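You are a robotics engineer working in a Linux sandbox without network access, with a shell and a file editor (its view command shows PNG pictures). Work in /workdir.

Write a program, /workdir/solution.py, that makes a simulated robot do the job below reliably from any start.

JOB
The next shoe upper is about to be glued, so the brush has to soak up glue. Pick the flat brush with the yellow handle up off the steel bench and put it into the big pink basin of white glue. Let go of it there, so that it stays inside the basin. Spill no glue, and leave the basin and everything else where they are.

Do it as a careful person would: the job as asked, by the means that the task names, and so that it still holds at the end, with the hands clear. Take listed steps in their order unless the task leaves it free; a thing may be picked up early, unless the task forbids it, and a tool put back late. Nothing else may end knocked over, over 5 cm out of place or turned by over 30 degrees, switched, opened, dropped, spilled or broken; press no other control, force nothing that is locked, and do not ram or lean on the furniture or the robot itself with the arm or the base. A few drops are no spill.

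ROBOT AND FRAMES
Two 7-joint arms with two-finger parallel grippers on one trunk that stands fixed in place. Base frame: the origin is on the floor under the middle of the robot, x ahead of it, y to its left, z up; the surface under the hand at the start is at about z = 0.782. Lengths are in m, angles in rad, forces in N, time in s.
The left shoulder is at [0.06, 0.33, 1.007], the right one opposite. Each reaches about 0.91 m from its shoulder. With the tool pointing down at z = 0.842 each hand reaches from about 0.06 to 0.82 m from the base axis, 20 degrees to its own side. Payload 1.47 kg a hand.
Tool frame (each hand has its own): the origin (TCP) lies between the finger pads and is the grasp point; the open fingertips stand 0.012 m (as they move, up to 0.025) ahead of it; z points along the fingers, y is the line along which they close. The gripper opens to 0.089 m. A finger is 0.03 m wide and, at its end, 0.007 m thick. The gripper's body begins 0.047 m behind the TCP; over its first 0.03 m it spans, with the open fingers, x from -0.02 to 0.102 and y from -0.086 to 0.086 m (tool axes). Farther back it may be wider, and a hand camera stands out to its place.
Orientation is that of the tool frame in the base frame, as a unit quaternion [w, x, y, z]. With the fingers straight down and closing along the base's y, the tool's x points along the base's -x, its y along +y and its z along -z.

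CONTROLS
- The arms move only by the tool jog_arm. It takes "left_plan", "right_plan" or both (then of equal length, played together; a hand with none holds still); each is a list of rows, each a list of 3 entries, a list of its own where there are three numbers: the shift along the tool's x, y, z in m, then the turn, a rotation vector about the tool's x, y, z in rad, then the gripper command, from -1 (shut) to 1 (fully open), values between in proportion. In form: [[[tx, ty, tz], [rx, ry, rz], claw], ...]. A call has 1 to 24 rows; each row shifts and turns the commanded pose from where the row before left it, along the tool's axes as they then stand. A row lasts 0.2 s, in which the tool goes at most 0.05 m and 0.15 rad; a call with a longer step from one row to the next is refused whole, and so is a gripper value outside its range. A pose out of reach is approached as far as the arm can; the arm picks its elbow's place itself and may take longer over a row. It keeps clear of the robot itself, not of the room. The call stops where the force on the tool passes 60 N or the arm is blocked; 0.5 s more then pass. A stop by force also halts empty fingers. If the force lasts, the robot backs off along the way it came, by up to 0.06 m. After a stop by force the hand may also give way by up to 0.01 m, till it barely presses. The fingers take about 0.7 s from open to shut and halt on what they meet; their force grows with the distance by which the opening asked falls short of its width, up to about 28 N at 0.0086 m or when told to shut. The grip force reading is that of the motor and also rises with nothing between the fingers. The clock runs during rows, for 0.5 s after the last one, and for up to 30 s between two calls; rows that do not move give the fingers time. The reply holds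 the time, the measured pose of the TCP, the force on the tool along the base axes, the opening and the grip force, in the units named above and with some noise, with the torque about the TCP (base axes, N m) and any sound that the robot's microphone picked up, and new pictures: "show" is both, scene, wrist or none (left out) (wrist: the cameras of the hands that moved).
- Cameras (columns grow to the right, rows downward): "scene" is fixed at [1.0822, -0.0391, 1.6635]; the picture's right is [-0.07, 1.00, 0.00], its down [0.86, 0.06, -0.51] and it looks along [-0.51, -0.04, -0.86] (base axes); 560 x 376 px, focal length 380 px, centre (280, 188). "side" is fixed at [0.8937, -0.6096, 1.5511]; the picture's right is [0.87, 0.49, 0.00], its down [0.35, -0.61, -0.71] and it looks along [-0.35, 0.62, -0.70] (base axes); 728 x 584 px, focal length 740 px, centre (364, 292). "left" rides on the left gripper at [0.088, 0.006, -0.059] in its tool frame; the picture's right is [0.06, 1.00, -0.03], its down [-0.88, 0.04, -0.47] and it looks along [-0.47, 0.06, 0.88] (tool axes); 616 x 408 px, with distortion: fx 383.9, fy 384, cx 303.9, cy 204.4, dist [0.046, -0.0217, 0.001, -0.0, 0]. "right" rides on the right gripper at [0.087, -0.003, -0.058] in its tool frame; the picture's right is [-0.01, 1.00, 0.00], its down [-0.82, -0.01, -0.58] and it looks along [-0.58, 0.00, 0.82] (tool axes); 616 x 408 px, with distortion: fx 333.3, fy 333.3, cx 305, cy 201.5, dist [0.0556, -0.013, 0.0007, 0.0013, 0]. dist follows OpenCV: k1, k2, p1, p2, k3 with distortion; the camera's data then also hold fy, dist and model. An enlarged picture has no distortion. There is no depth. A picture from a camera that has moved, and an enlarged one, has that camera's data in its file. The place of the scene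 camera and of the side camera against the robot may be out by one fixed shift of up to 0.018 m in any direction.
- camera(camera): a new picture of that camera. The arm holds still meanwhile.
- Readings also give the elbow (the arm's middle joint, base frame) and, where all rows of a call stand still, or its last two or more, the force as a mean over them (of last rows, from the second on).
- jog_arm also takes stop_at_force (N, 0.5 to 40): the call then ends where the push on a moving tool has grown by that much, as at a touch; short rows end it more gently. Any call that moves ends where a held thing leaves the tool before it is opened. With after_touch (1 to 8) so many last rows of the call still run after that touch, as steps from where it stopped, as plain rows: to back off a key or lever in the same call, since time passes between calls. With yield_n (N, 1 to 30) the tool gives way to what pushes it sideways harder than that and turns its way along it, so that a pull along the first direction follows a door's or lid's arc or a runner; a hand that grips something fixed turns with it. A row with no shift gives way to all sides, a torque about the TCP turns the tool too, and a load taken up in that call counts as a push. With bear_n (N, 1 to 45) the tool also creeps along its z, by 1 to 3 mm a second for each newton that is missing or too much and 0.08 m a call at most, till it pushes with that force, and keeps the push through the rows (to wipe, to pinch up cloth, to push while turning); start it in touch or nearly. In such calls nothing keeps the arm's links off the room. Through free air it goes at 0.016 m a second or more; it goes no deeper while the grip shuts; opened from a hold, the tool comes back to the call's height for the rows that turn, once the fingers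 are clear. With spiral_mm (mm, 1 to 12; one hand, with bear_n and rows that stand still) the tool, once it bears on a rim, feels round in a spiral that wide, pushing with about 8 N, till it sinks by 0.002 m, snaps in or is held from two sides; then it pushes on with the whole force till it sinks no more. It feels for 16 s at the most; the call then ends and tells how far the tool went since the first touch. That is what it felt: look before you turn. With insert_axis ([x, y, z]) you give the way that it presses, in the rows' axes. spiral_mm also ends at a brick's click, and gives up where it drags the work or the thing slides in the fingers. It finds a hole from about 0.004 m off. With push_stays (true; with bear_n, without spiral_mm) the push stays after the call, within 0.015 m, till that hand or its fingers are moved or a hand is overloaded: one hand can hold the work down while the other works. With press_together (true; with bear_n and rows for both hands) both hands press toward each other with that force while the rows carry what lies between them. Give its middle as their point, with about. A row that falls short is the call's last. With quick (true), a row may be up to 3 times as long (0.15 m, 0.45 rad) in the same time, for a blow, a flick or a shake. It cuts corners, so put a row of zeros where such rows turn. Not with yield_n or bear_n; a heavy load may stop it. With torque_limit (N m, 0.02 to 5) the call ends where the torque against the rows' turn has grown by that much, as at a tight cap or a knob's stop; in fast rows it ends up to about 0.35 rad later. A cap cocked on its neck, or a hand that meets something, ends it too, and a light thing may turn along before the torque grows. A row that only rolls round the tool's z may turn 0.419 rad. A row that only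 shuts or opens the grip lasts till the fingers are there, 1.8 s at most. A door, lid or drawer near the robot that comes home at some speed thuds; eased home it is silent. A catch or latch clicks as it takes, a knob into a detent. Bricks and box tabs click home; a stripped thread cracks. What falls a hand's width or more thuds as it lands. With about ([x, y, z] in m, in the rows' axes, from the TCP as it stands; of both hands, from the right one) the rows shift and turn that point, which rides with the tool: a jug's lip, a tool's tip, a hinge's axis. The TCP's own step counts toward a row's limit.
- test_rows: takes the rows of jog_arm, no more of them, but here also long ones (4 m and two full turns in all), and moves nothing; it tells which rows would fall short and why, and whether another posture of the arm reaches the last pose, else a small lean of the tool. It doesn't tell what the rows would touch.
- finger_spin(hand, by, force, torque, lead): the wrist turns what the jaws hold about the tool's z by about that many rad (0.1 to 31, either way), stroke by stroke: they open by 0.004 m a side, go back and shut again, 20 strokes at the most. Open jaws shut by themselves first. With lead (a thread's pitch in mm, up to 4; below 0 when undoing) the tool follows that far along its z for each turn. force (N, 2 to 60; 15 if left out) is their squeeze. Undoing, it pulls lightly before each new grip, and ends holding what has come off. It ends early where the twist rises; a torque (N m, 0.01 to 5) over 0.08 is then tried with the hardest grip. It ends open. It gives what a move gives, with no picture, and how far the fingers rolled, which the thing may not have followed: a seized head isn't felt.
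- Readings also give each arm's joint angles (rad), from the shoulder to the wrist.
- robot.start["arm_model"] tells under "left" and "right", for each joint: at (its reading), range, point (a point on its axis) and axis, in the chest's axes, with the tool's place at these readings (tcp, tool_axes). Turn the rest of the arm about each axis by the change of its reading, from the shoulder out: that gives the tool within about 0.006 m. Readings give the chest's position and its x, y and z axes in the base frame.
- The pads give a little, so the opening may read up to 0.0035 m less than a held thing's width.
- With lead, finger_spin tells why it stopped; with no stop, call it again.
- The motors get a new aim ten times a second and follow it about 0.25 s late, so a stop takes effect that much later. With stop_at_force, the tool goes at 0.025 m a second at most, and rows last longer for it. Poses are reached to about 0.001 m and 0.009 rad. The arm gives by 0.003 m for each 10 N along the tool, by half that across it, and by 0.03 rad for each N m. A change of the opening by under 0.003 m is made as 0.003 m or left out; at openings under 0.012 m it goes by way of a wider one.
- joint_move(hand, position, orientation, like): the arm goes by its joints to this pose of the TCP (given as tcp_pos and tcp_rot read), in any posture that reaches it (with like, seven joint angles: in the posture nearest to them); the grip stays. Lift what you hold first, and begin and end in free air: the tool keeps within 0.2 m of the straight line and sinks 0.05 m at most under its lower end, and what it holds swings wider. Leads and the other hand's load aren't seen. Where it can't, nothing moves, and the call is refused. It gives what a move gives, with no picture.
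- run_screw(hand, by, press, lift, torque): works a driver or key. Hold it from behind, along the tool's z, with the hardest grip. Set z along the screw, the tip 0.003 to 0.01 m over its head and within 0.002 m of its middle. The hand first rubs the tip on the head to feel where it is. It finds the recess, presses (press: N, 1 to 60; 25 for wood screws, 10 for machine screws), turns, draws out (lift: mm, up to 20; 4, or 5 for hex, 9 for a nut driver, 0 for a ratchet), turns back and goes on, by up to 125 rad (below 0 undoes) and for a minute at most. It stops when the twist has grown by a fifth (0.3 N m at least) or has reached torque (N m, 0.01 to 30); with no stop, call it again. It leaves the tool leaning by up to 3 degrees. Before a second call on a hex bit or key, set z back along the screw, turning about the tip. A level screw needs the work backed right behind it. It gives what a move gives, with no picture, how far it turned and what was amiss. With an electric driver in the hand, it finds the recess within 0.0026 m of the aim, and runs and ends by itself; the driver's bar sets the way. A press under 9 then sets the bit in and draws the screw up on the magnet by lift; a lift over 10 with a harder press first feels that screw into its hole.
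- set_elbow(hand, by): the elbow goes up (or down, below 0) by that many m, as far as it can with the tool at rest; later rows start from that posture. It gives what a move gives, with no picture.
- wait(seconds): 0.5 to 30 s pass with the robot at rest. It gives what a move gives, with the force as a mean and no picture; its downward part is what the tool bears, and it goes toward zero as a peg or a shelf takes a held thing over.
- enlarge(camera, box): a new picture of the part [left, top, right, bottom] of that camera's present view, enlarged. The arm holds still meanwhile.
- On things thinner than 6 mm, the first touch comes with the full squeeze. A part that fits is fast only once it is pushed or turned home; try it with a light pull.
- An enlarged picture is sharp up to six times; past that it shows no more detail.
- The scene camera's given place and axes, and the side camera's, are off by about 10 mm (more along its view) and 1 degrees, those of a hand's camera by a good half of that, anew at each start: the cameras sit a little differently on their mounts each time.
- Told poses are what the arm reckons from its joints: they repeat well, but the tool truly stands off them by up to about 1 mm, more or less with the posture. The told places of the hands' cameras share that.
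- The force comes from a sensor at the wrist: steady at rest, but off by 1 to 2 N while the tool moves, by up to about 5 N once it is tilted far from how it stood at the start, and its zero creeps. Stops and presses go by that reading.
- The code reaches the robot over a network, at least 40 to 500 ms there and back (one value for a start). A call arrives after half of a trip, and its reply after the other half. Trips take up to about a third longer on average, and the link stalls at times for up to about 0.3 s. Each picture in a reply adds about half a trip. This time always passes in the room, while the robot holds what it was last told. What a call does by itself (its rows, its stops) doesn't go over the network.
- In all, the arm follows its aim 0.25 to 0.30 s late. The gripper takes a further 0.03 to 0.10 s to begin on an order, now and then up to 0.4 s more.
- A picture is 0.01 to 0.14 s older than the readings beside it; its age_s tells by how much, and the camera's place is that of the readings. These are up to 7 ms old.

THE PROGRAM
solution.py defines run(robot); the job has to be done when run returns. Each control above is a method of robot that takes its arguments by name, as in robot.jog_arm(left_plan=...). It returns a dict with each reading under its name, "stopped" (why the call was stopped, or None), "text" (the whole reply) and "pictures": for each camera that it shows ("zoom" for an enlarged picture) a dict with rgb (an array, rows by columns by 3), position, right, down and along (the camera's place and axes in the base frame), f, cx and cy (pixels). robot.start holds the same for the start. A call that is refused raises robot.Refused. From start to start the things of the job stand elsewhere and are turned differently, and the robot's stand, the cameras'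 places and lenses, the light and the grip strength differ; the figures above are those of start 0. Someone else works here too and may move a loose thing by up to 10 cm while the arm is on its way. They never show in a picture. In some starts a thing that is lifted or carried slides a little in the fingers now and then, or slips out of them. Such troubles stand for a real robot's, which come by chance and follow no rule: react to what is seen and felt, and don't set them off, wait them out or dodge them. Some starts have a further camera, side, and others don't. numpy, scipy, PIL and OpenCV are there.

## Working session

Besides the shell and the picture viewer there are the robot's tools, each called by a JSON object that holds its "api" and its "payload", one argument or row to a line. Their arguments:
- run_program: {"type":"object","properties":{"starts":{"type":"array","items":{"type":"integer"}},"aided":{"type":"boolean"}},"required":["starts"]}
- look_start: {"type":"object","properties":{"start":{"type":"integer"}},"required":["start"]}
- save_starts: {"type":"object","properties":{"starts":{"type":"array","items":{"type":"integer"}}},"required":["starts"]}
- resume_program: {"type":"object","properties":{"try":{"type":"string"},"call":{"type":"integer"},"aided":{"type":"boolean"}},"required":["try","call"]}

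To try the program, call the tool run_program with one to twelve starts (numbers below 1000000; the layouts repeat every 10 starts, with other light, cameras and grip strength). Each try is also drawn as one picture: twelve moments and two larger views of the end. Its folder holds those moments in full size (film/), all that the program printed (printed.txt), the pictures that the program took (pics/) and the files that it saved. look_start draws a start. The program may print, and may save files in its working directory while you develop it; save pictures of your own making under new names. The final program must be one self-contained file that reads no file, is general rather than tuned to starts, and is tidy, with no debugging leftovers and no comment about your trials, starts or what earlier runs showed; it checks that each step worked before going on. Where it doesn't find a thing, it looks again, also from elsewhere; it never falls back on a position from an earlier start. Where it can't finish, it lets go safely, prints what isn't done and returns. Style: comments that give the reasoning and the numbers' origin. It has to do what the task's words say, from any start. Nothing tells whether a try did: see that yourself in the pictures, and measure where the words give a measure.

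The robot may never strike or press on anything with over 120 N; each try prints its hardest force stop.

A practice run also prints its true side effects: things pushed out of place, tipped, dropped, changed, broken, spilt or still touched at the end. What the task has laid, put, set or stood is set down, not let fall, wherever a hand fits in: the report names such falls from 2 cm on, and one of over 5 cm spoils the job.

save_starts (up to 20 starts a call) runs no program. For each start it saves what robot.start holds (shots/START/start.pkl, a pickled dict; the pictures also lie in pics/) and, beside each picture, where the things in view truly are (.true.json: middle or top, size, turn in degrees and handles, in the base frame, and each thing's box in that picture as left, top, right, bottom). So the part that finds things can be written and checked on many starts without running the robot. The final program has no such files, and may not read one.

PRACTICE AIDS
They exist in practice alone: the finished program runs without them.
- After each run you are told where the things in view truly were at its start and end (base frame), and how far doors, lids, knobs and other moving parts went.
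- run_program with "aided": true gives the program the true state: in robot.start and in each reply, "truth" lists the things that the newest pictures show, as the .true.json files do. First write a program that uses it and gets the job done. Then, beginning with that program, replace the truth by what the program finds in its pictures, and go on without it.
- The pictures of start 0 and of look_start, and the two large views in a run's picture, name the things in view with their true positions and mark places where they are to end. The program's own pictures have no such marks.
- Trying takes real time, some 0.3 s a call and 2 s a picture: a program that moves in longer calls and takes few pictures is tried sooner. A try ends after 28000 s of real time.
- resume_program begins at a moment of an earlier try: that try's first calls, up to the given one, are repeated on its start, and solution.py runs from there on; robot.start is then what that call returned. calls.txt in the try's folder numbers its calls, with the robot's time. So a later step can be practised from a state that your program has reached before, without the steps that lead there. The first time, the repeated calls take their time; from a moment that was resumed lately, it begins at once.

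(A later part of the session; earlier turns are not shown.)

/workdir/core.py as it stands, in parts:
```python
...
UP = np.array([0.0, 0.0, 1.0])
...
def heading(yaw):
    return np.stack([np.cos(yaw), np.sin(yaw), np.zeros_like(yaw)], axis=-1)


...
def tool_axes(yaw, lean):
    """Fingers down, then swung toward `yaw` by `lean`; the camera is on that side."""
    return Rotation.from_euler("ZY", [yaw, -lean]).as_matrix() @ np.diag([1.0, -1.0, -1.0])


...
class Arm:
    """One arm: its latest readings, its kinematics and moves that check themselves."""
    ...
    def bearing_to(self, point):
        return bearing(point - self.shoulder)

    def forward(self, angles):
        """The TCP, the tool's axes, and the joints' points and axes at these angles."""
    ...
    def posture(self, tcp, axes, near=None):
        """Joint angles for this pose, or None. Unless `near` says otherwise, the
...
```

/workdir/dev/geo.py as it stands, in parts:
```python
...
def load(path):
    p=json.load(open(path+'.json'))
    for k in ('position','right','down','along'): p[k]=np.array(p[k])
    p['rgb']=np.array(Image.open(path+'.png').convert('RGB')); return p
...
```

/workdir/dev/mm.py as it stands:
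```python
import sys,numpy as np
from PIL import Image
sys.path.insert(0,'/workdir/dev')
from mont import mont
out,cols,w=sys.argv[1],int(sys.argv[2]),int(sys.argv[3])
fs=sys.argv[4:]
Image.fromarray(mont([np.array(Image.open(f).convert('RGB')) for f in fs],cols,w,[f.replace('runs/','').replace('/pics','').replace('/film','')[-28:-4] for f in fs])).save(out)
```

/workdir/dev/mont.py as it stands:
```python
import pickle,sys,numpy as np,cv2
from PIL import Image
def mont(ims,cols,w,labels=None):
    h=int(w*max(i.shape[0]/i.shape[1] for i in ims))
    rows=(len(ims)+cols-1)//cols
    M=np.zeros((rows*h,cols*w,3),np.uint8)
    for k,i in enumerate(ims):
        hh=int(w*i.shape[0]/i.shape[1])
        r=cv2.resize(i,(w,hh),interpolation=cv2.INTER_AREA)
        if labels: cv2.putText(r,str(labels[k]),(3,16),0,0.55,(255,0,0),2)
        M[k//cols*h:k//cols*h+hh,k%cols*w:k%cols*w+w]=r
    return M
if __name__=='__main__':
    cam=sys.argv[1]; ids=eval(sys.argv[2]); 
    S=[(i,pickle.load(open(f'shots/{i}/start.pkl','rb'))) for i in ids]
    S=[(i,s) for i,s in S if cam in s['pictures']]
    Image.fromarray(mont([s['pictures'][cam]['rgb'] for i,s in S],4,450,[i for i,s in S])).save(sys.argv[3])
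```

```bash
        return brush.point(self.at) - corner * heading(yaw) + rise * UP, tool_axes(yaw, self.lean)


# In order of preference. The "shift" grips fetch a brush that lies hard by the
# basin or far out, wherever a hand fits, the ferrule (0.132) included.
GRIPS = ([Grip("dip", 0.038, PENCIL_LEAN)]
         + [Grip("turn", at) for at in (0.045, 0.020, 0.090)]
         + [Grip("shift", at, lean, facing, sidestep) for sidestep, lean, facing, at in product(
             (0.0, 0.06), (0.0, PENCIL_LEAN / 2, PENCIL_LEAN), (0.0, np.pi), (0.045, 0.015, 0.090, 0.132))])


class Job:
    def __init__(self, robot):
        self.robot = robot
        self.arm = Arm(robot, "right")  # the bench stands on the robot's right
        self.bench_z = BENCH_Z
        self.basin_view = None
        self.basin_shift = np.zeros(3)
        self.basin_marks = {}
        self.dipped = False
        self.fixed_cameras = [name for name in ("scene", "side") if name in robot.start["pictures"]]
        camera = robot.start["pictures"][self.arm.side]
        self.camera_place = self.arm.axes.T @ (camera["position"] - self.arm.tcp)
        self.camera_sight = self.arm.axes.T @ camera["along"]

    @property
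    def basin(self):
        """The middle of the basin's foot."""
        return self.basin_view.foot(self.bench_z) + self.basin_shift

    @property
    def work_spot(self):
        """Where the brush's grip is brought: between shoulder and basin, so well on
        the bench, and 0.3 from the basin, so that brush and hand (0.14 round
        the grip) can turn clear of its rim."""
        return self.basin - 0.3 * heading(self.arm.bearing_to(self.basin))

    # Looking

    def picture(self, camera):
        return Picture(self.robot.camera(camera=camera)["pictures"][camera])

    def viewpoint(self, target, axes, distance):
        """The TCP from which the hand's camera looks straight at the target."""
        return target - axes @ (self.camera_place + distance * self.camera_sight)

    def rise(self):
        arm, z = self.arm, self.bench_z + TRAVEL_HEIGHT
        if arm.tcp[2] < z - 0.01:
            arm.move((at_z(arm.tcp, z), arm.axes))

    def look_at(self, target):
        """A picture from 0.45 off, where the view is some 0.7 by 0.5 wide. The
        camera looks back by about 30 degrees, so with a lean of 40 it looks
        nearly straight down; far targets take more lean, near ones less."""
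        self.rise()
        for lean in np.radians((40, 50, 60, 25, 10)):
            axes = tool_axes(self.arm.bearing_to(target), lean)
            tcp = self.viewpoint(target, axes, 0.45)
            posture = self.arm.posture(tcp, axes)
            if posture is not None:
                self.arm.swing(tcp, axes, posture)
                break
        return self.picture(self.arm.side)

    def bench_sweep(self):
        """Targets whose views together cover the bench within reach."""
        return [at_z(self.arm.shoulder + distance * heading(np.radians(angle)), self.bench_z)
                for distance, angle in ((0.52, 20), (0.75, 25), (0.75, -10), (0.5, -20), (0.5, 50), (0.35, 15))]

    def basin_in_fixed_cameras(self):
        views = {name: find_basin(self.picture(name), BENCH_Z) for name in self.fixed_cameras}
        return {name: view.foot(BENCH_Z) for name, view in views.items() if view}

    def survey_basin(self):
        """The fixed cameras, off by up to 0.05 here, only tell the hand where to look."""
        self.basin_marks = self.basin_in_fixed_cameras()
        hints = list(self.basin_marks.values())
        for target in hints + self.bench_sweep():
            view = find_basin(self.look_at(target + GLUE_LEVEL * UP), self.bench_z)
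            if view:
                self.basin_view, self.basin_shift = view, np.zeros(3)
                return
        raise Setback("the basin is not to be seen")

    def follow_basin(self):
        """True if the basin has been moved since the survey. A fixed camera's error
        drops out of the difference, which is good to about 0.002."""
        now = self.basin_in_fixed_cameras()
        shifts = [now[name] - mark for name, mark in self.basin_marks.items() if name in now]
        if not shifts or min(span(shift - self.basin_shift) for shift in shifts) < 0.008:
            return False
        self.basin_shift = np.mean(shifts, axis=0)
        return True

    def brush_in_basin(self):
        """Whether the last survey shows the handle on the glue."""
        picture, level = self.basin_view.picture, self.basin_view.glue_level
        x, y = np.meshgrid(*[np.arange(-0.1, 0.1, 0.002)] * 2)
        grid = self.basin + np.dstack([x, y, np.full_like(x, level)])
        yellow, seen = picture.sample(picture.yellow, grid)
        seen &= (np.hypot(x, y) < wall_radius(level) - 0.005) & seen_over_rim(picture, grid, self.basin)
        # The handle covers 22 cm2; wet with glue, a fifth of that will do.
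        return (yellow[seen] > np.median(yellow[seen]) + 25).sum() * 0.002 ** 2 > 4e-4

    def survey_brush(self):
        """Look before the basin, then where other cameras see a brush, then all over."""
        z = self.bench_z + BRUSH_AXIS

        def targets():
            yield self.work_spot
            for name in self.fixed_cameras:
                hint = find_brush(self.picture(name), z)
                if hint:
                    yield hint.point(HANDLE_LENGTH / 2)
            yield from self.bench_sweep()

        for target in targets():
            brush = find_brush(self.look_at(target), z)
            if brush:
                return brush
        raise Setback("the brush is not to be seen")

    # Taking the brush

    def way_in(self, grip, brush):
        """The TCP's waypoints from over the rim's level to just over the brush,
        by 0.028: its thickness, the bench's uncertainty and a little air."""
        tcp, _ = grip.pose(brush)
        aside = grip.sidestep * heading(bearing(tcp - self.basin))
        return [tcp + aside + (RIM_HEIGHT + 0.02) * UP, tcp + aside + 0.028 * UP, tcp + 0.028 * UP]

    def plan_grip(self, grip, brush):
        """The (tcp, axes, posture) to look from before this grip; None if it won't do."""
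        arm = self.arm
        tcp, axes = grip.pose(brush)
        if grip.use == "dip":
            # The low wrist has to come from the robot's side, where the bench is
            # bare, with room to fold; and the brush has to rise clear of the rim.
            outline = brush_outline(brush.end, heading(brush.yaw))
            if (abs(wrap(brush.yaw - arm.bearing_to(tcp))) > np.radians(35) or span(tcp - arm.shoulder) < 0.42
                    or span(outline - self.basin).min() < RIM_OUTER + CLEARANCE):
                return None
        way = self.way_in(grip, brush) + [tcp]
        path = np.vstack([np.linspace(a, b, 10) for a, b in zip(way, way[1:])])
        if basin_gap(path[:, None] + hand_outline(GRIP_OPENING) @ axes.T, self.basin) < CLEARANCE:
            return None
        # Solved from the bench upward, so that rows lead back down to a good posture.
        lookout = self.viewpoint(brush.point(HANDLE_LENGTH / 2), axes, 0.33)
        posture = None
        for place in way[::-1] + [lookout]:
            posture = arm.posture(place, axes, posture)
            if posture is None:
                return None
        return lookout, axes, posture

    def choose_grip(self, brush, failures):
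        """The first grip that fits, those last that have failed twice."""
        for grip in sorted(GRIPS, key=lambda g: failures.count(g) // 2):
            plan = self.plan_grip(grip, brush)
            if plan:
                return grip, plan
        raise Setback("the brush lies where the hand cannot take it")

    def look_again(self, brush, tolerance):
        """The brush as the hand's camera now sees it, if it still lies where it did."""
        middle = at_z(brush.point(HANDLE_LENGTH / 2), self.bench_z + BRUSH_AXIS)
        match, now = fit_brush(self.picture(self.arm.side), middle, brush.yaw, 0.4)
        if (match < 0.8 or span(now.point(HANDLE_LENGTH / 2) - middle) > tolerance
                or abs(wrap(now.yaw - brush.yaw)) > 0.15):
            raise Setback("the brush is no longer where it lay")
        return now

    def take(self, grip, plan, brush):
        """Shut the fingers on the brush, looking at each stage. Gives the brush as it lay."""
        arm = self.arm
        arm.swing(*plan)
        arm.set_opening(GRIP_OPENING)
        if self.follow_basin():
            raise Setback("the basin has been moved")
        brush = self.look_again(brush, 0.025)
        _, axes = grip.pose(brush)
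        high, *lower = self.way_in(grip, brush)
        arm.move((high, axes))
        if arm.feel(*[(place, axes) for place in lower]):
            raise Setback("the hand met something on its way down")

        # The handle is only 0.012 thick, so the bench is found by touch.
        brush = self.look_again(brush, 0.015)
        tcp, axes = grip.pose(brush)
        arm.move((at_z(tcp, arm.tcp[2]), axes))
        if not arm.feel((tcp - 0.018 * UP, axes), step=0.002):
            raise Setback("the fingers did not find the bench")
        touched = arm.tcp[2] - finger_depth(arm.opening, grip.lean)
        if abs(touched - BENCH_Z) > 0.018:
            raise Setback("the fingers touched something other than the bench")
        self.bench_z = touched
        brush = Brush(at_z(brush.end, touched + BRUSH_AXIS), brush.yaw)
        arm.move(grip.pose(brush))

        brush = self.look_again(brush, 0.015)
        arm.set_opening(0)
        if not 0.009 < arm.opening < 0.033:  # waist to ferrule, and the pads' give
            raise Setback("the fingers missed the brush")
        arm.holding = True
        return brush

    def set_down(self, z):
        """Lower the held brush to the bench (the TCP took it at z) and let go."""
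        arm = self.arm
        arm.feel((at_z(arm.tcp, z), arm.axes), step=0.003)
        arm.set_opening(GRIP_OPENING)

    def bring_to_spot(self, grip, brush):
        """Carry the brush to the work spot, 0.012 over the bench so that a slip
        does no harm; with a "turn" grip, also point it at the basin."""
        arm = self.arm
        axes, z = arm.axes, arm.tcp[2]
        aim = arm.bearing_to(self.basin)
        start, spot = at_z(arm.tcp, z + 0.012), at_z(self.work_spot, z + 0.012)
        # Straight back first: that leads away from the basin and what stands beside it.
        corner = start - max((start - spot) @ heading(aim), 0) * heading(aim)
        poses = [(start, axes), (corner, axes), (spot, axes)]
        if grip.use == "turn":
            # Of the two ways round, take the one that unwinds the wrist.
            unwind = -arm.angles[6] * arm.forward(arm.angles)[3][6, 2]
            turn = unwind + wrap(aim - brush.yaw - unwind)
            poses += [(spot, tool_axes(brush.yaw + share * turn, 0)) for share in (0.5, 1)]
        self.fallback_z = z
        arm.move(*poses, step=0.02)
        self.set_down(z)

    # Dipping it

    def plan_dip(self, end, along):
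        """The pose in which to let go of a brush held at (end, along), tool frame.

        Its middle is then 0.008 over the glue, hardly above where it floats, or as
        much higher as keeps the fingers 0.015 over it. A steep brush brings the
        hand clear of the rim but costs reach: take the best that is in reach.
        """
        aim = self.arm.bearing_to(self.basin)
        glue_z = self.bench_z + self.basin_view.glue_level
        hand = hand_outline(RELEASE_OPENING)
        options = []
        for slope, short in product(np.radians(np.arange(6, 23, 2)), np.arange(0, 0.017, 0.004)):
            axes = tool_axes(aim, np.arctan2(along[2], along[0]) - slope)
            middle = at_z(self.basin - short * heading(aim), glue_z + 0.008)
            tcp = middle - axes @ (end + along * BRUSH_LENGTH / 2)
            tcp[2] = max(tcp[2], glue_z + 0.015 - (hand @ axes[2]).min())
            # The light brush may graze the wall; the hand must not.
            gap = min(basin_gap(tcp + hand @ axes.T, self.basin),
                      basin_gap(brush_outline(tcp + axes @ end, axes @ along), self.basin) + 0.008)
            options.append((gap, tcp, axes))
        for gap, tcp, axes in sorted(options, key=lambda option: -option[0]):
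            if gap > CLEARANCE / 2 and self.arm.posture(tcp, axes) is not None:
                return tcp, axes
        raise Setback("the basin is out of reach")

    def dip(self, brush):
        arm = self.arm
        picked_at, picked_axes = arm.tcp, arm.axes
        # The pads have centred the brush, so it lies in the tool's x-z plane.
        end = picked_axes.T @ (brush.end - picked_at) * (1, 0, 1)
        along = np.array([np.cos(PENCIL_LEAN), 0, np.sin(PENCIL_LEAN)])
        before = fit_held_brush(self.picture(arm.side), arm.tcp, arm.axes, end, along)
        self.plan_dip(end, along)  # don't lift what can't be delivered

        self.rise()
        aim = arm.bearing_to(self.basin)
        arm.swing(at_z(self.work_spot, self.bench_z + TRAVEL_HEIGHT), tool_axes(aim, PENCIL_LEAN))
        self.follow_basin()
        now = fit_held_brush(self.picture(arm.side), arm.tcp, arm.axes, end, along)
        if before and now:
            end = end + (now[0] - before[0]) * (1, 0, 1)
            along = along + (now[1] - before[1]) * (1, 0, 1)
            along /= np.linalg.norm(along)
        print("HELD", before, now, end, along)

        tcp, axes = self.plan_dip(end, along)
        level = tool_axes(arm.bearing_to(self.basin), np.arctan2(along[2], along[0]))
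        over_z = self.bench_z + RIM_HEIGHT + 0.03 + finger_depth(arm.opening, PENCIL_LEAN)
        over = (at_z(tcp, over_z), level)
        arm.move((at_z(self.work_spot, over_z + 0.02), level), over, (tcp + 0.03 * UP, axes), step=0.025)
        if arm.feel((tcp, axes)) and arm.tcp[2] > tcp[2] + 0.01:
            raise Setback("the hand met something in the basin")
        arm.set_opening(RELEASE_OPENING)
        self.dipped = True
        arm.rest(1.0)
        arm.move((tcp + 0.03 * UP, axes), over, step=0.015)

    def park_other_hand(self):
        other = Arm(self.robot, "left")
        other.move((np.array([0.35, 0.42, 1.2]), other.axes), step=0.04)

    def work(self):
        self.park_other_hand()
        failures = []
        for _ in range(ROUNDS):
            grip = None
            try:
                self.rise()
                self.arm.set_opening(FULL_OPENING)
                self.survey_basin()
                if self.brush_in_basin():
                    self.look_at(self.work_spot)
                    return True
                brush = self.survey_brush()
                grip, plan = self.choose_grip(brush, failures)
                print("GRIP", grip, brush, self.basin, self.basin_view.glue_level)
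                brush = self.take(grip, plan, brush)
                print("TOOK", brush, self.bench_z, self.basin)
                if grip.use == "dip":
                    self.dip(brush)
                else:
                    self.bring_to_spot(grip, brush)
                failures.clear()
            except (Setback, self.robot.Refused) as trouble:
                print("Starting over:", trouble)
                failures.append(grip)
                if self.arm.holding:
                    return False
        return False


def run(robot):
    print("Done." if Job(robot).work() else "Not done.")
E
cat > dev/wrap.py <<'E'


_run = run
class _Spy:
    def __init__(s, r):
        s._r = r; s.start = r.start; s.Refused = r.Refused; s.last = None; s.n = 0
    def __getattr__(s, name):
        def call(**kw):
            s.n += 1
            r = getattr(s._r, name)(**kw)
            if 't' in r:
                extra = [k + ':' + str(r[k]) for k in r if not k.startswith(('left_', 'right_', 'chest', 'right joints', 'left joints')) and k not in ('stopped', 'text', 't', 'truth', 'pictures')]
                print(' ', s.n, name, r['t'], r['right_tcp_pos'], r['right_ft_force'], r['right_opening'], r['right_joint angles'], (r['stopped'] or '')[:110], *extra)
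            T = [(t['name'][:9], t['centre'], t['yaw'], t['tilt']) for t in r.get('truth', []) if t['name'] in ('glue brush', 'pink glue basin')]
            if T and T != s.last: print('      truth', T); s.last = T
            return r
        return call
def run(robot):
    np.set_printoptions(suppress=True, precision=4)
    _run(_Spy(robot))
E
cat core.py dev/wrap.py > solution.py; python3 -c "import solution"; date
```

```text
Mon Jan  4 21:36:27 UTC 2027
```

{"api": "run_program", "payload": {
  "starts": [1,8],
  "aided": true
}}

```text
start 1: the program ran to its end; ended at 42 s after 24 calls; force stops 0; side effects: glue brush is still touched; picture: runs/007_start1/film.png
truly, at the start (base frame, m): glue brush middle [0.541, -0.003, 0.78], turned 23.0 degrees; pink glue basin middle [0.887, -0.073, 0.831], turned -91.0 degrees
truly, at the end (base frame, m): glue brush middle [0.541, -0.002, 0.961], turned 23.0 degrees; pink glue basin middle [0.887, -0.073, 0.831], turned -91.0 degrees; open upper on the side table middle [0.539, 0.329, 0.795]
1 jog_arm 2.2 [0.3532, -0.1715, 1.1398] [-0.1, -0.3, 0.1] 0.0888 [1.129, -0.52, -0.433, 1.972, -0.213, 1.648, -2.407] 
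      truth [('glue brus', [0.541, -0.003, 0.78], 23.0, 0), ('pink glue', [0.887, -0.073, 0.831], -91.0, 0)]
  2 jog_arm 3.7 [0.3532, -0.1712, 1.1399] [-0.2, -0.2, 0.1] 0.0888 [1.129, -0.518, -0.433, 1.97, -0.213, 1.648, -2.407] 
  5 joint_move 9.0 [0.7867, -0.1067, 1.1761] [-0.1, -1.0, -0.1] 0.0888 [0.319, 0.579, -0.035, 0.948, 0.023, 0.915, -0.005] 
  7 joint_move 12.4 [0.5083, -0.1908, 1.1274] [0.2, -0.7, -0.1] 0.0888 [0.295, -0.515, 0.005, 2.368, -0.003, 0.586, 0.007] 
GRIP Grip(use='dip', at=0.038, lean=np.float64(0.8726646259971648), facing=0.0, sidestep=0.0) Brush(end=array([ 0.4576, -0.0411,  0.788 ]), yaw=np.float64(0.3929048453567252)) [ 0.8843 -0.076   0.782 ] 0.04859374657694574
  9 joint_move 16.2 [0.4065, -0.0605, 0.9985] [-0.1, -0.6, -0.2] 0.0888 [1.239, -0.246, -0.126, 2.52, 1.763, -0.567, -1.306] 
  10 jog_arm 18.1 [0.4068, -0.0606, 0.9987] [0.1, -0.7, -0.2] 0.0559 [1.239, -0.244, -0.127, 2.513, 1.773, -0.567, -1.319] 
  14 jog_arm 22.1 [0.4831, -0.0285, 0.9445] [-0.1, -0.9, -0.1] 0.0559 [1.124, 0.056, -0.19, 2.47, 1.182, -0.433, -0.766] 
  15 jog_arm 27.6 [0.483, -0.0278, 0.8394] [-0.1, -0.7, 0.3] 0.0559 [0.902, 0.368, -0.082, 2.585, 0.487, -0.688, -0.08] 
  17 jog_arm 29.4 [0.485, -0.0279, 0.8393] [0.1, -0.4, -0.1] 0.0559 [0.908, 0.372, -0.086, 2.576, 0.499, -0.682, -0.084] 
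  18 jog_arm 34.8 [0.4852, -0.0274, 0.7994] [-0.1, -0.3, -0.2] 0.0559 [0.864, 0.52, -0.059, 2.543, 0.428, -0.787, -0.007] stopped in row 23 (right hand): the force on the tool changed by as much as was asked; the commanded pose now  stopped in row 23 (right hand):the force on the tool changed by as much as was asked; the commanded pose now lies on the row's line, as far along as the tool got
  19 jog_arm 35.9 [0.4839, -0.0271, 0.8023] [-0.1, -0.6, -0.2] 0.0559 [0.869, 0.508, -0.059, 2.548, 0.435, -0.78, -0.012] 
  21 jog_arm 38.5 [0.4845, -0.0277, 0.8029] [0.0, -0.6, -0.3] 0.0228 [0.862, 0.506, -0.059, 2.552, 0.422, -0.782, -0.01] 
TOOK Brush(end=array([ 0.4594, -0.0378,  0.7809]), yaw=np.float64(0.3940093037318224)) 0.7748736234363175 [ 0.8856 -0.0755  0.7749]
  23 jog_arm 41.6 [0.484, -0.0265, 0.9852] [-0.2, -0.7, -0.3] 0.0228 [1.134, 0.003, -0.185, 2.299, 1.676, -0.414, -1.306] 
      truth [('glue brus', [0.54, -0.002, 0.962], 23.0, 0), ('pink glue', [0.887, -0.073, 0.831], -91.0, 0)]
Starting over: it found no way there; nothing moved
Not done.

start 8: the program ran to its end; ended at 105 s after 65 calls; force stops 0; side effects: none; picture: runs/007_start8/film.png
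truly, at the start (base frame, m): glue brush middle [0.549, 0.021, 0.784], turned -80.0 degrees; pink glue basin middle [0.896, 0.004, 0.836], turned -84.0 degrees
truly, at the end (base frame, m): glue brush middle [0.894, 0.009, 0.828], turned 21.0 degrees; pink glue basin middle [0.896, 0.004, 0.836], turned -84.0 degrees; open upper on the side table middle [0.498, 0.356, 0.799]
ush(end=array([ 0.5874, -0.1136,  0.7845]), yaw=np.float64(0.36942572665737483)) 0.7785267226236496 [0.9032 0.0107 0.7785]
  48 jog_arm 81.2 [0.6146, -0.103, 0.9889] [0.9, -0.6, 0.5] 0.0232 [0.723, 0.091, -0.283, 2.325, 0.279, -0.145, -0.211] 
      truth [('glue brus', [0.665, -0.084, 0.965], 21.0, 3), ('pink glue', [0.896, 0.004, 0.836], -84.0, 0)]
  49 joint_move 82.6 [0.6246, -0.1016, 0.9892] [0.6, -0.2, 0.1] 0.0232 [0.368, 0.112, 0.033, 2.297, 0.099, -0.14, -0.093] 
      truth [('glue brus', [0.675, -0.082, 0.965], 22.0, 3), ('pink glue', [0.896, 0.004, 0.836], -84.0, 0)]
      truth [('glue brus', [0.675, -0.081, 0.965], 22.0, 3), ('pink glue', [0.896, 0.004, 0.836], -84.0, 0)]
      truth [('glue brus', [0.675, -0.082, 0.964], 22.0, 3), ('pink glue', [0.896, 0.004, 0.836], -84.0, 0)]
HELD (array([-0.04  , -0.0044, -0.0063]), array([0.6587, 0.0355, 0.7516])) (array([-0.0359, -0.0029, -0.0087]), array([0.6165, 0.0129, 0.7873])) [-0.0315  0.     -0.0106] [0.5995 0.     0.8004]
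  53 jog_arm 88.1 [0.8496, -0.0116, 0.8979] [0.4, -0.4, -0.5] 0.0232 [0.386, 1.187, -0.005, 0.658, 0.003, 0.651, 0.002] 
      truth [('glue brus', [0.893, 0.006, 0.862], 21.0, 16), ('pink glue', [0.896, 0.004, 0.836], -84.0, 0)]
  54 jog_arm 90.2 [0.85, -0.0104, 0.8716] [0.5, -0.2, 0.4] 0.0232 [0.387, 1.218, -0.005, 0.679, 0.002, 0.595, 0.003] 
      truth [('glue brus', [0.894, 0.007, 0.836], 21.0, 15), ('pink glue', [0.896, 0.004, 0.836], -84.0, 0)]
  55 jog_arm 91.8 [0.85, -0.0106, 0.8719] [0.6, -0.5, 0.6] 0.038 [0.384, 1.215, 0.002, 0.686, 0.007, 0.59, 0.0] 
      truth [('glue brus', [0.894, 0.009, 0.827], 21.0, 0), ('pink glue', [0.896, 0.004, 0.836], -84.0, 0)]
  56 wait 93.6 [0.85, -0.0105, 0.8719] [0.6, -0.4, 0.5] 0.038 [0.384, 1.215, 0.002, 0.686, 0.007, 0.59, 0.0] 
      truth [('glue brus', [0.894, 0.009, 0.828], 21.0, 0), ('pink glue', [0.896, 0.004, 0.836], -84.0, 0)]
  57 jog_arm 95.6 [0.8499, -0.011, 0.9507] [0.5, -0.6, 0.2] 0.038 [0.382, 0.962, 0.003, 1.1, 0.002, 0.154, -0.009] 
  58 jog_arm 96.8 [0.8503, -0.0104, 0.9879] [0.7, -0.7, 0.3] 0.038 [0.382, 0.92, 0.003, 1.066, 0.002, 0.234, -0.007] 
  59 jog_arm 98.7 [0.8502, -0.0106, 0.9885] [0.6, -0.8, 0.6] 0.0889 [0.382, 0.918, 0.003, 1.065, 0.002, 0.234, -0.007] 
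  62 joint_move 101.6 [0.7495, -0.0833, 1.1418] [0.4, -0.4, 0.4] 0.0889 [0.323, 0.328, 0.023, 1.539, 0.019, 0.398, -0.035] 
  64 joint_move 104.3 [0.5315, -0.1542, 1.1136] [0.5, -0.3, 0.2] 0.0889 [0.365, -0.387, -0.01, 2.309, 0.03, 0.52, -0.052] 
Done.
```

```bash
cd /workdir; head -48 runs/007_start8/printed.txt | cut -c1-200
```

```text
  1 jog_arm 2.3 [0.3601, -0.1535, 1.1317] [0.4, -0.5, 0.0] 0.0889 [1.105, -0.463, -0.414, 1.965, -0.182, 1.606, -2.417] 
      truth [('glue brus', [0.549, 0.021, 0.784], -80.0, 0), ('pink glue', [0.896, 0.004, 0.836], -84.0, 0)]
  2 jog_arm 3.7 [0.36, -0.1532, 1.1318] [0.0, -0.4, 0.2] 0.0889 [1.105, -0.463, -0.414, 1.963, -0.182, 1.606, -2.417] 
  5 joint_move 8.8 [0.7494, -0.0834, 1.1413] [0.5, -0.2, 0.6] 0.0889 [0.337, 0.328, 0.007, 1.541, 0.038, 0.4, -0.049] 
  7 joint_move 11.2 [0.5307, -0.155, 1.1171] [0.2, -0.2, -0.2] 0.0889 [0.337, -0.393, 0.014, 2.304, 0.045, 0.531, -0.059] 
GRIP Grip(use='turn', at=0.045, lean=0.0, facing=0.0, sidestep=0.0) Brush(end=array([0.5394, 0.1151, 0.788 ]), yaw=np.float64(-1.397835696063598)) [0.902  0.0099 0.782 ] 0.04827476902145798
  9 joint_move 15.0 [0.5537, -0.0167, 1.0095] [0.1, -0.1, 0.0] 0.0889 [0.606, 0.382, -0.052, 1.419, 0.021, 1.342, 1.95] 
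  10 jog_arm 16.9 [0.5536, -0.0169, 1.0094] [0.0, -0.1, 0.1] 0.0559 [0.606, 0.382, -0.052, 1.421, 0.021, 1.34, 1.95] 
  14 jog_arm 20.2 [0.5441, 0.0574, 0.944] [0.2, -0.1, 0.3] 0.0559 [0.689, 0.541, -0.021, 1.367, 0.012, 1.236, 2.065] 
  15 jog_arm 25.6 [0.5441, 0.0576, 0.8354] [0.2, -0.1, 0.1] 0.0559 [0.691, 0.642, -0.023, 1.522, 0.017, 0.977, 2.059] 
  17 jog_arm 27.1 [0.5441, 0.0598, 0.8357] [0.0, 0.0, -0.1] 0.0559 [0.695, 0.646, -0.021, 1.517, 0.017, 0.981, 2.063] 
  18 jog_arm 32.2 [0.5445, 0.0596, 0.7993] [0.1, -0.6, 1.1] 0.0559 [0.696, 0.7, -0.024, 1.539, 0.021, 0.902, 2.066] stopped in row 22 (right hand): the force on the tool changed by as much as was aske
  19 jog_arm 33.2 [0.5429, 0.0602, 0.8038] [0.4, -0.2, 0.1] 0.0559 [0.7, 0.689, -0.024, 1.545, 0.019, 0.906, 2.07] 
  21 jog_arm 35.6 [0.5431, 0.0601, 0.8038] [0.2, -0.2, 0.2] 0.0239 [0.698, 0.689, -0.024, 1.545, 0.019, 0.908, 2.068] 
      truth [('glue brus', [0.55, 0.021, 0.784], -81.0, 0), ('pink glue', [0.896, 0.004, 0.836], -84.0, 0)]
TOOK Brush(end=array([0.5352, 0.1069, 0.7837]), yaw=np.float64(-1.3979922222109202)) 0.7776676700119005 [0.9037 0.011  0.7777]
  22 jog_arm 41.2 [0.6257, -0.1022, 0.8158] [0.3, -0.4, -0.2] 0.0239 [0.216, 0.646, 0.206, 1.593, -0.152, 0.918, 0.347] 
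      truth [('glue brus', [0.667, -0.097, 0.795], 7.0, 2), ('pink glue', [0.896, 0.004, 0.836], -84.0, 0)]
  23 jog_arm 42.4 [0.6255, -0.1021, 0.8156] [0.6, 0.0, -0.3] 0.0239 [0.18, 0.653, 0.251, 1.592, -0.188, 0.923, 0.115] 
      truth [('glue brus', [0.665, -0.087, 0.795], 22.0, 2), ('pink glue', [0.896, 0.004, 0.836], -84.0, 0)]
  24 jog_arm 44.0 [0.626, -0.1015, 0.8054] [-0.4, -0.6, 2.2] 0.0239 [0.185, 0.668, 0.246, 1.599, -0.192, 0.897, 0.12] 
      truth [('glue brus', [0.665, -0.086, 0.785], 22.0, 1), ('pink glue', [0.896, 0.004, 0.836], -84.0, 0)]
  25 jog_arm 45.9 [0.625, -0.1018, 0.8041] [0.3, -0.3, 0.3] 0.0555 [0.185, 0.667, 0.246, 1.606, -0.194, 0.892, 0.122] 
      truth [('glue brus', [0.665, -0.086, 0.784], 22.0, 0), ('pink glue', [0.896, 0.004, 0.836], -84.0, 0)]
  26 jog_arm 48.2 [0.6258, -0.1015, 0.9881] [0.4, -0.5, 0.5] 0.0555 [0.185, 0.496, 0.274, 1.33, -0.133, 1.33, 0.079] 
  27 jog_arm 50.0 [0.6259, -0.1018, 0.9878] [0.4, -0.3, 0.0] 0.0889 [0.185, 0.496, 0.274, 1.33, -0.133, 1.33, 0.079] 
  30 joint_move 53.3 [0.7494, -0.0839, 1.1417] [0.3, -0.6, 0.8] 0.0889 [0.309, 0.328, 0.038, 1.536, 0.01, 0.407, -0.03] 
  32 joint_move 55.8 [0.5322, -0.1537, 1.1126] [0.2, -0.3, 0.5] 0.0889 [0.358, -0.384, -0.005, 2.309, 0.035, 0.517, -0.056] 
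GRIP Grip(use='dip', at=0.038, lean=np.float64(0.8726646259971648), facing=0.0, sidestep=0.0) Brush(end=array([ 0.589 , -0.1119,  0.7837]), yaw=np.float64(0.3714082781483885)) [0.9036 0.011  0.7777] 0
  34 joint_move 58.1 [0.5327, -0.1432, 0.9815] [0.6, -0.4, 0.7] 0.0889 [0.391, -0.182, 0.005, 2.662, 0.084, -0.215, -0.061] 
  35 jog_arm 60.0 [0.5328, -0.1431, 0.9817] [0.6, -0.4, 0.8] 0.0555 [0.391, -0.182, 0.005, 2.662, 0.082, -0.213, -0.061] 
  39 jog_arm 63.3 [0.6167, -0.1019, 0.9414] [0.4, -0.3, 1.0] 0.0555 [0.428, 0.199, -0.002, 2.351, 0.159, -0.281, -0.12] 
  40 jog_arm 68.7 [0.615, -0.1022, 0.8337] [0.5, -0.4, 0.7] 0.0555 [0.354, 0.503, 0.059, 2.34, 0.079, -0.576, -0.063] 
  42 jog_arm 70.2 [0.614, -0.1038, 0.8338] [0.6, -0.5, 0.5] 0.0555 [0.351, 0.501, 0.061, 2.346, 0.075, -0.579, -0.061] 
  43 jog_arm 74.7 [0.6136, -0.104, 0.8031] [0.3, -0.9, 1.2] 0.0555 [0.358, 0.595, 0.056, 2.318, 0.077, -0.644, -0.068] stopped in row 18 (right hand): the force on the tool changed by as much as was a
  44 jog_arm 75.7 [0.6149, -0.1029, 0.8064] [0.6, -0.5, 0.5] 0.0555 [0.363, 0.588, 0.054, 2.316, 0.082, -0.635, -0.07] 
  46 jog_arm 78.1 [0.6146, -0.1029, 0.8066] [0.8, -0.2, 0.7] 0.0232 [0.365, 0.586, 0.054, 2.318, 0.087, -0.637, -0.066] 
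      truth [('glue brus', [0.665, -0.085, 0.784], 19.0, 0), ('pink glue', [0.896, 0.004, 0.836], -84.0, 0)]
TOOK Brush(end=array([ 0.5874, -0.1136,  0.7845]), yaw=np.float64(0.36942572665737483)) 0.7785267226236496 [0.9032 0.0107 0.7785]
  48 jog_arm 81.2 [0.6146, -0.103, 0.9889] [0.9, -0.6, 0.5] 0.0232 [0.723, 0.091, -0.283, 2.325, 0.279, -0.145, -0.211] 
      truth [('glue brus', [0.665, -0.084, 0.965], 21.0, 3), ('pink glue', [0.896, 0.004, 0.836], -84.0, 0)]
  49 joint_move 82.6 [0.6246, -0.1016, 0.9892] [0.6, -0.2, 0.1] 0.0232 [0.368, 0.112, 0.033, 2.297, 0.099, -0.14, -0.093] 
      truth [('glue brus', [0.675, -0.082, 0.965], 22.0, 3), ('pink glue', [0.896, 0.004, 0.836], -84.0, 0)]
      truth [('glue brus', [0.675, -0.081, 0.965], 22.0, 3), ('pink glue', [0.896, 0.004, 0.836], -84.0, 0)]
      truth [('glue brus', [0.675, -0.082, 0.964], 22.0, 3), ('pink glue', [0.896, 0.004, 0.836], -84.0, 0)]
HELD (array([-0.04  , -0.0044, -0.0063]), array([0.6587, 0.0355, 0.7516])) (array([-0.0359, -0.0029, -0.0087]), array([0.6165, 0.0129, 0.7873])) [-0.0315  0.     -0.0106] [0.5995 0.     0.8004]
  53 jog_arm 88.1 [0.8496, -0.0116, 0.8979] [0.4, -0.4, -0.5] 0.0232 [0.386, 1.187, -0.005, 0.658, 0.003, 0.651, 0.002] 
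      truth [('glue brus', [0.893, 0.006, 0.862], 21.0, 16), ('pink glue', [0.896, 0.004, 0.836], -84.0, 0)]
```

View /workdir/runs/007_start8/film.png

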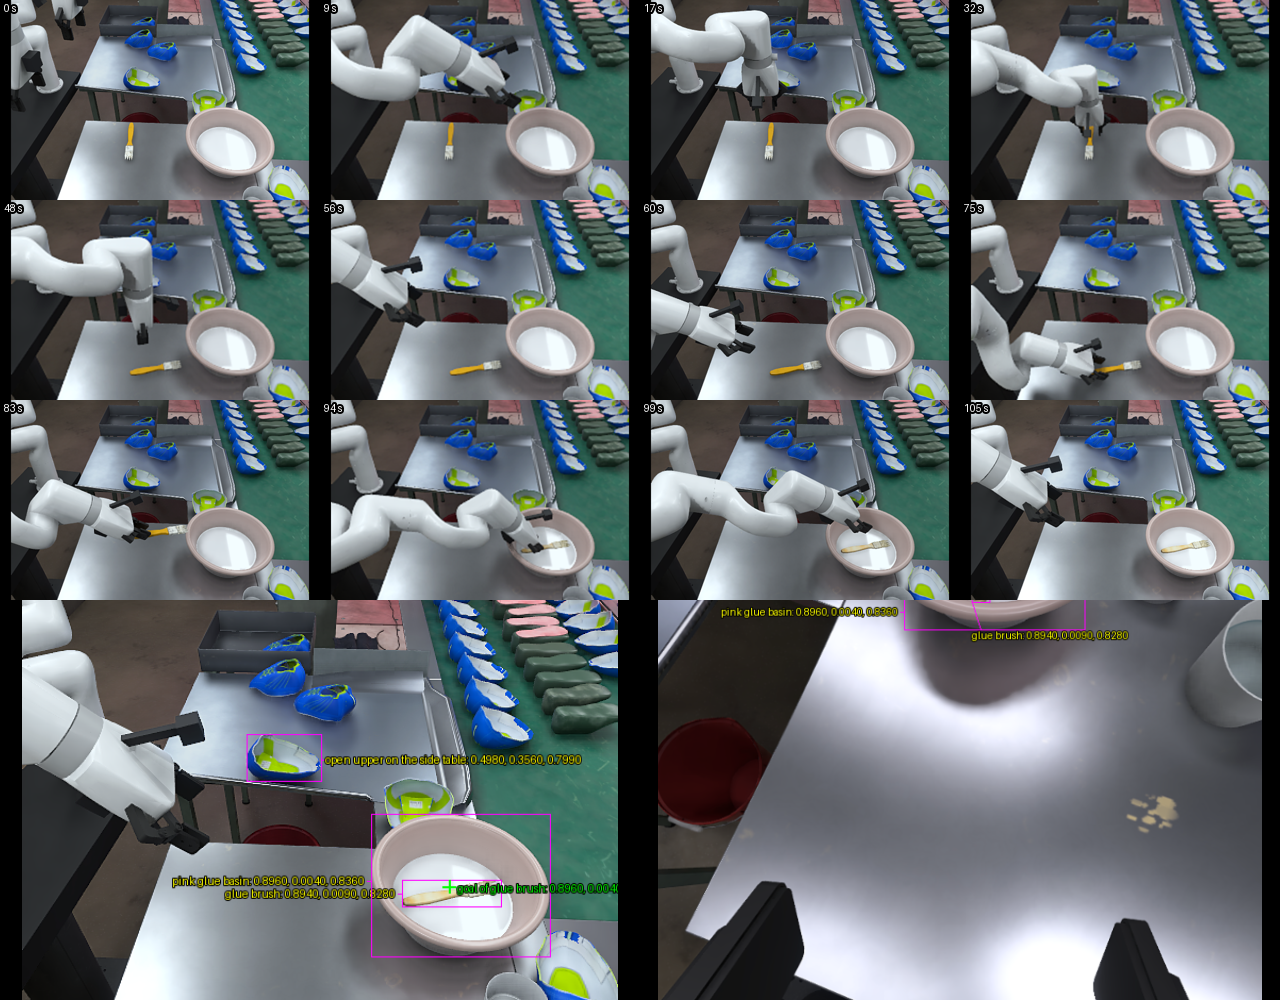

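```bash
cd /workdir; python3 - <<'E'
import pickle,numpy as np,core
np.set_printoptions(suppress=True,precision=3)
class R: start=pickle.load(open('shots/1/start.pkl','rb'))
a=core.Arm(R,'right')
q0=np.array([1.134, 0.003, -0.185, 2.299, 1.676, -0.414, -1.306])
B=np.array([0.8856,-0.0755,0.985]);aim=a.bearing_to(B)
q1=a.posture(B-0.3*core.heading(aim),core.tool_axes(aim,core.PENCIL_LEAN));print(q1)
for t in np.linspace(0,1,7): p,Rr,_,_=a.forward(q0+t*(q1-q0));print(p,Rr[:,2])
E
ls runs/007_start8/film runs/007_start8/pics | grep -v json | tr '\n' ' '; P=runs/007_start8; R=($(ls $P/pics/*right.png)); python3 dev/mm.py dev/a.png 4 450 ${R[@]:1} $P/film/09*
```

```text
[ 0.298 -0.014  0.002  2.466  0.005 -0.183 -0.004]
[ 0.484 -0.027  0.985] [ 0.706  0.298 -0.642]
[ 0.526 -0.048  1.003] [ 0.75   0.296 -0.592]
[ 0.557 -0.069  1.015] [ 0.773  0.295 -0.562]
[ 0.579 -0.089  1.019] [ 0.78   0.292 -0.554]
[ 0.593 -0.111  1.016] [ 0.774  0.282 -0.567]
[ 0.599 -0.136  1.004] [ 0.757  0.261 -0.599]
[ 0.599 -0.164  0.985] [ 0.732  0.226 -0.643]
runs/007_start8/film: 00_0s.png 01_9s.png 02_17s.png 03_32s.png 04_48s.png 05_56s.png 06_60s.png 07_75s.png 08_83s.png 09_94s.png 10_99s.png 11_105s.png  runs/007_start8/pics: 000_left.png 000_right.png 000_scene.png 000_side.png 003_scene.png 004_side.png 006_right.png 009_right.png 013_scene.png 014_side.png 015_right.png 019_right.png 024_right.png 034_scene.png 035_side.png 037_right.png 040_right.png 043_scene.png 044_side.png 045_right.png 049_right.png 054_right.png 056_right.png 060_scene.png 061_side.png 062_right.png 073_scene.png 074_side.png 076_right.png 079_right.png 
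```

View /workdir/dev/a.png

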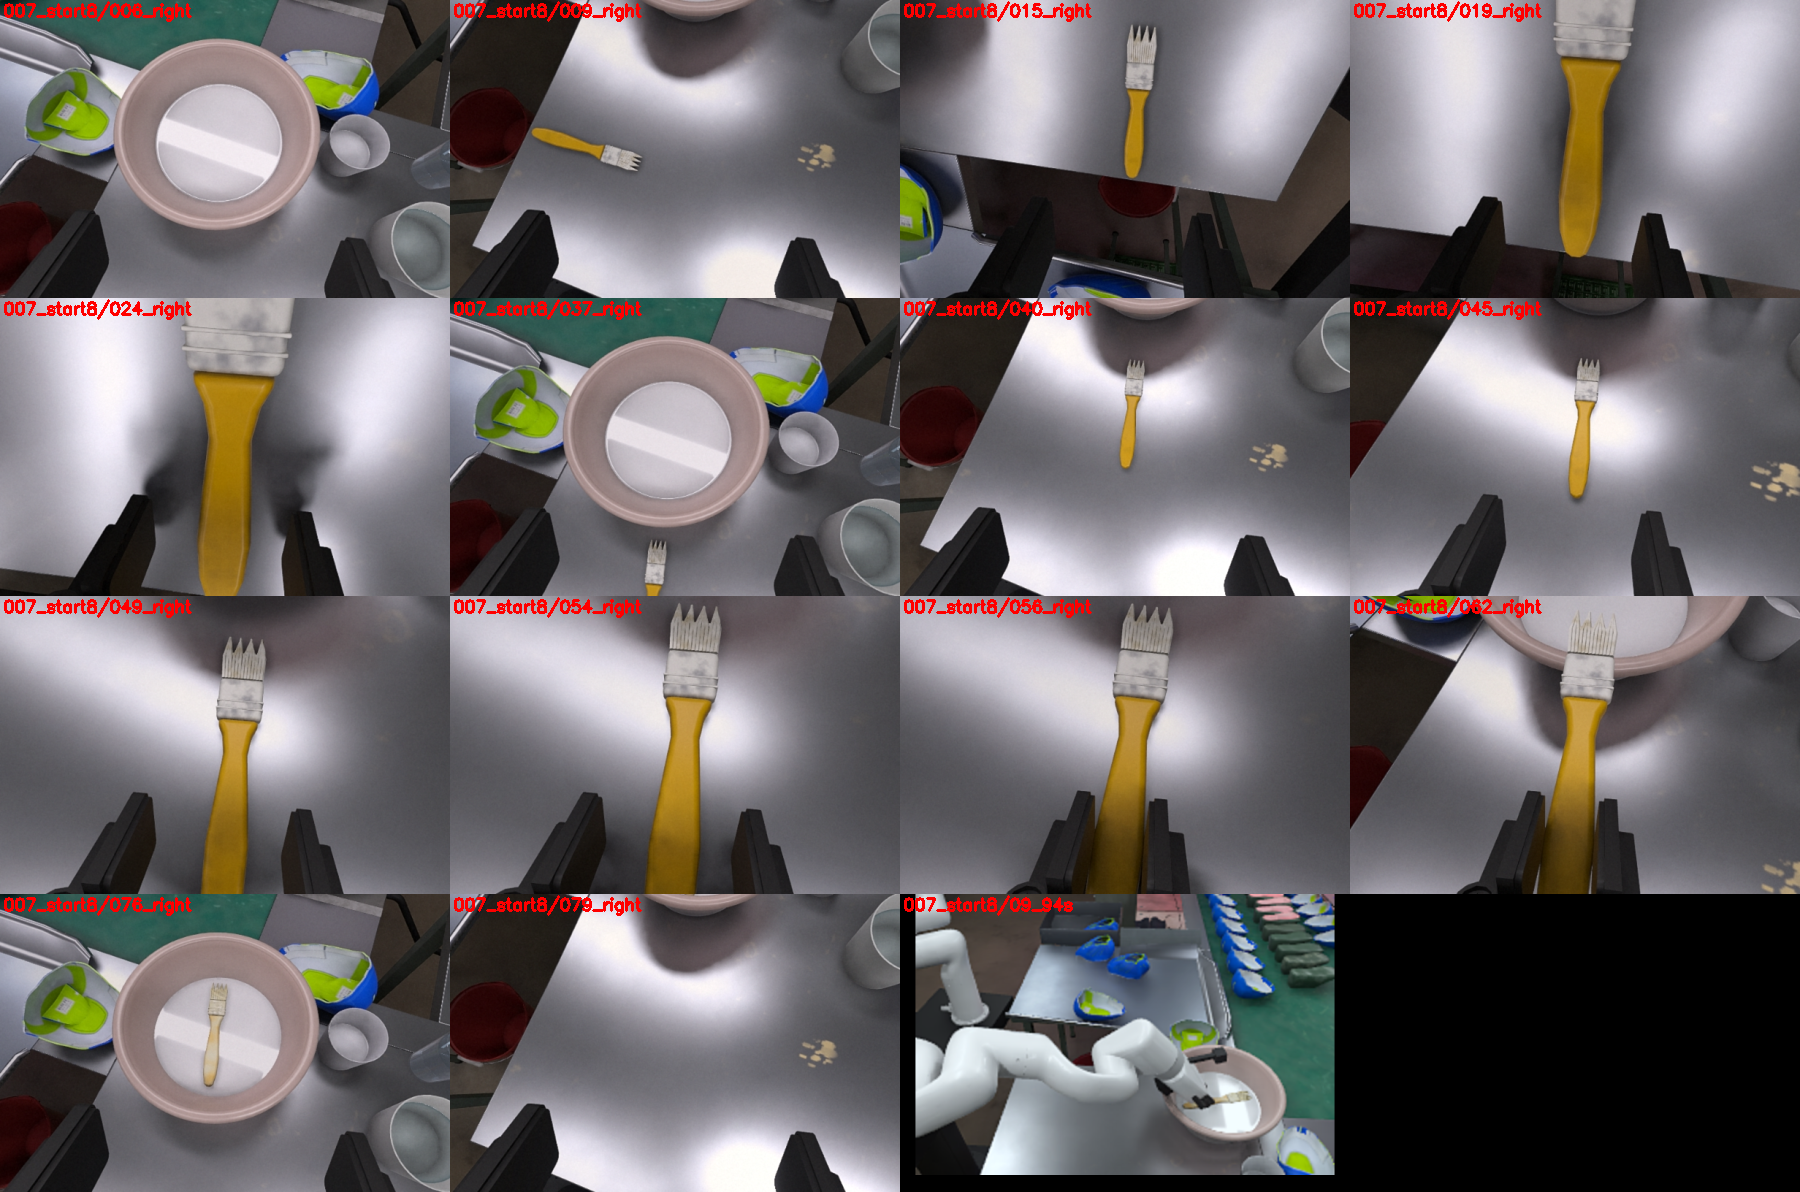

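```bash
cd /workdir; python3 - <<'E'
import pickle
s=pickle.load(open('shots/1/start.pkl','rb'))
S={k:v for k,v in s.items() if k not in('pictures','text')}
open('solution.py','w').write(open('core.py').read()+'\nS0='+repr(S)+'''
def run(robot):
    np.set_printoptions(suppress=True, precision=3)
    class R: start=S0
    a=Arm(R,'right'); a.robot=robot; a.reading=robot.start; a.claw=-1
    p0,R0,q0=a.tcp,a.axes,a.angles
    B=np.array([0.8856,-0.0755,0.985]);aim=a.bearing_to(B)
    def tr(n,p,R,q):
        try:
            o=np.roll(Rotation.from_matrix(R).as_quat(),1).tolist()
            kw={} if q is None else {'like':q.tolist()}
            a.reading=robot.joint_move(hand='right',position=p.tolist(),orientation=o,**kw); print(n,'ok',q,a.angles,a.reading['t']); return True
        except robot.Refused as e: print(n,'REF',q,e)
    for d,h,l in((0.3,0,50),(0.3,0,50),(0.27,0,50),(0.33,0,50),(0.3,-0.03,50),(0.3,0.05,50),(0.3,0,40),(0.24,0,50)):
        p=B-d*heading(aim)+h*UP; R=tool_axes(aim,np.radians(l))
        ok=tr((d,h,l),p,R,a.posture(p,R)) or tr('   nolike',p,R,None)
        if ok: tr('      back',p0,R0,q0)
''')
E
```

```text
(no output)
```

{"api": "resume_program", "payload": {
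  "try": "007_start1",
  "call": 23,
  "aided": true
}}

```text
start 1: the program ran to its end; ended at 62 s after 21 calls; force stops 0; side effects: glue brush is still touched; picture: runs/008_start1/film.png
truly, at the start (base frame, m): glue brush middle [0.541, -0.003, 0.78], turned 23.0 degrees; pink glue basin middle [0.887, -0.073, 0.831], turned -91.0 degrees
truly, at the end (base frame, m): glue brush middle [0.541, -0.002, 0.962], turned 23.0 degrees; pink glue basin middle [0.887, -0.073, 0.831], turned -91.0 degrees; open upper on the side table middle [0.539, 0.329, 0.795]
(0.3, 0, 50) REF [ 0.298 -0.014  0.002  2.466  0.005 -0.183 -0.004] it found no way there; nothing moved
   nolike ok None [ 0.876  0.037 -0.382  2.258  1.475 -0.14  -1.339] 43.4
      back ok [ 1.134  0.003 -0.185  2.299  1.676 -0.414 -1.306] [ 1.084  0.003 -0.131  2.306  1.66  -0.421 -1.29 ] 44.9
(0.3, 0, 50) REF [ 0.298 -0.014  0.002  2.466  0.005 -0.183 -0.004] it found no way there; nothing moved
   nolike ok None [ 0.826  0.035 -0.328  2.258  1.484 -0.141 -1.346] 46.7
      back ok [ 1.134  0.003 -0.185  2.299  1.676 -0.414 -1.306] [ 1.03   0.002 -0.08   2.309  1.649 -0.417 -1.276] 48.1
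(0.27, 0, 50) REF [ 0.302  0.075 -0.003  2.358  0.001 -0.163 -0.001] it found no way there; nothing moved
   nolike ok None [ 0.791  0.12  -0.328  2.194  1.29  -0.105 -1.152] 50.1
      back ok [ 1.134  0.003 -0.185  2.299  1.676 -0.414 -1.306] [ 1.019  0.003 -0.066  2.302  1.665 -0.417 -1.299] 51.6
(0.33, 0, 50) REF [ 0.298 -0.107  0.002  2.571  0.001 -0.194 -0.001] it found no way there; nothing moved
   nolike ok None [ 0.965 -0.087 -0.461  2.452  1.079 -0.206 -0.967] 54.0
      back ok [ 1.134  0.003 -0.185  2.299  1.676 -0.414 -1.306] [ 1.08   0.005 -0.129  2.299  1.676 -0.417 -1.309] 55.9
(0.3, -0.03, 50) REF [ 0.3    0.061 -0.     2.487  0.002 -0.278 -0.001] it found no way there; nothing moved
   nolike REF None it found no way there; nothing moved
(0.3, 0.05, 50) REF [ 0.298 -0.117  0.001  2.411 -0.001 -0.024  0.001] it found no way there; nothing moved
   nolike REF None it found no way there; nothing moved
(0.3, 0, 40) REF [ 0.299 -0.031  0.     2.35  -0.001  0.126  0.001] it found no way there; nothing moved
   nolike REF None it found no way there; nothing moved
(0.24, 0, 50) REF [ 0.301  0.162 -0.002  2.245  0.    -0.137  0.   ] it found no way there; nothing moved
   nolike ok None [ 0.867  0.213 -0.442  2.107  1.182 -0.052 -1.025] 60.3
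      back ok [ 1.134  0.003 -0.185  2.299  1.676 -0.414 -1.306] [ 1.107  0.005 -0.155  2.293  1.688 -0.417 -1.316] 62.2
```

```bash
cd /workdir; sed -i 's/a.reading=robot.start; a.claw=-1/a.reading=robot.start; a.claw=0.26; a.move((at_z(a.tcp,0.985),a.axes)); print(a.angles)/' solution.py
```

```text
(no output)
```

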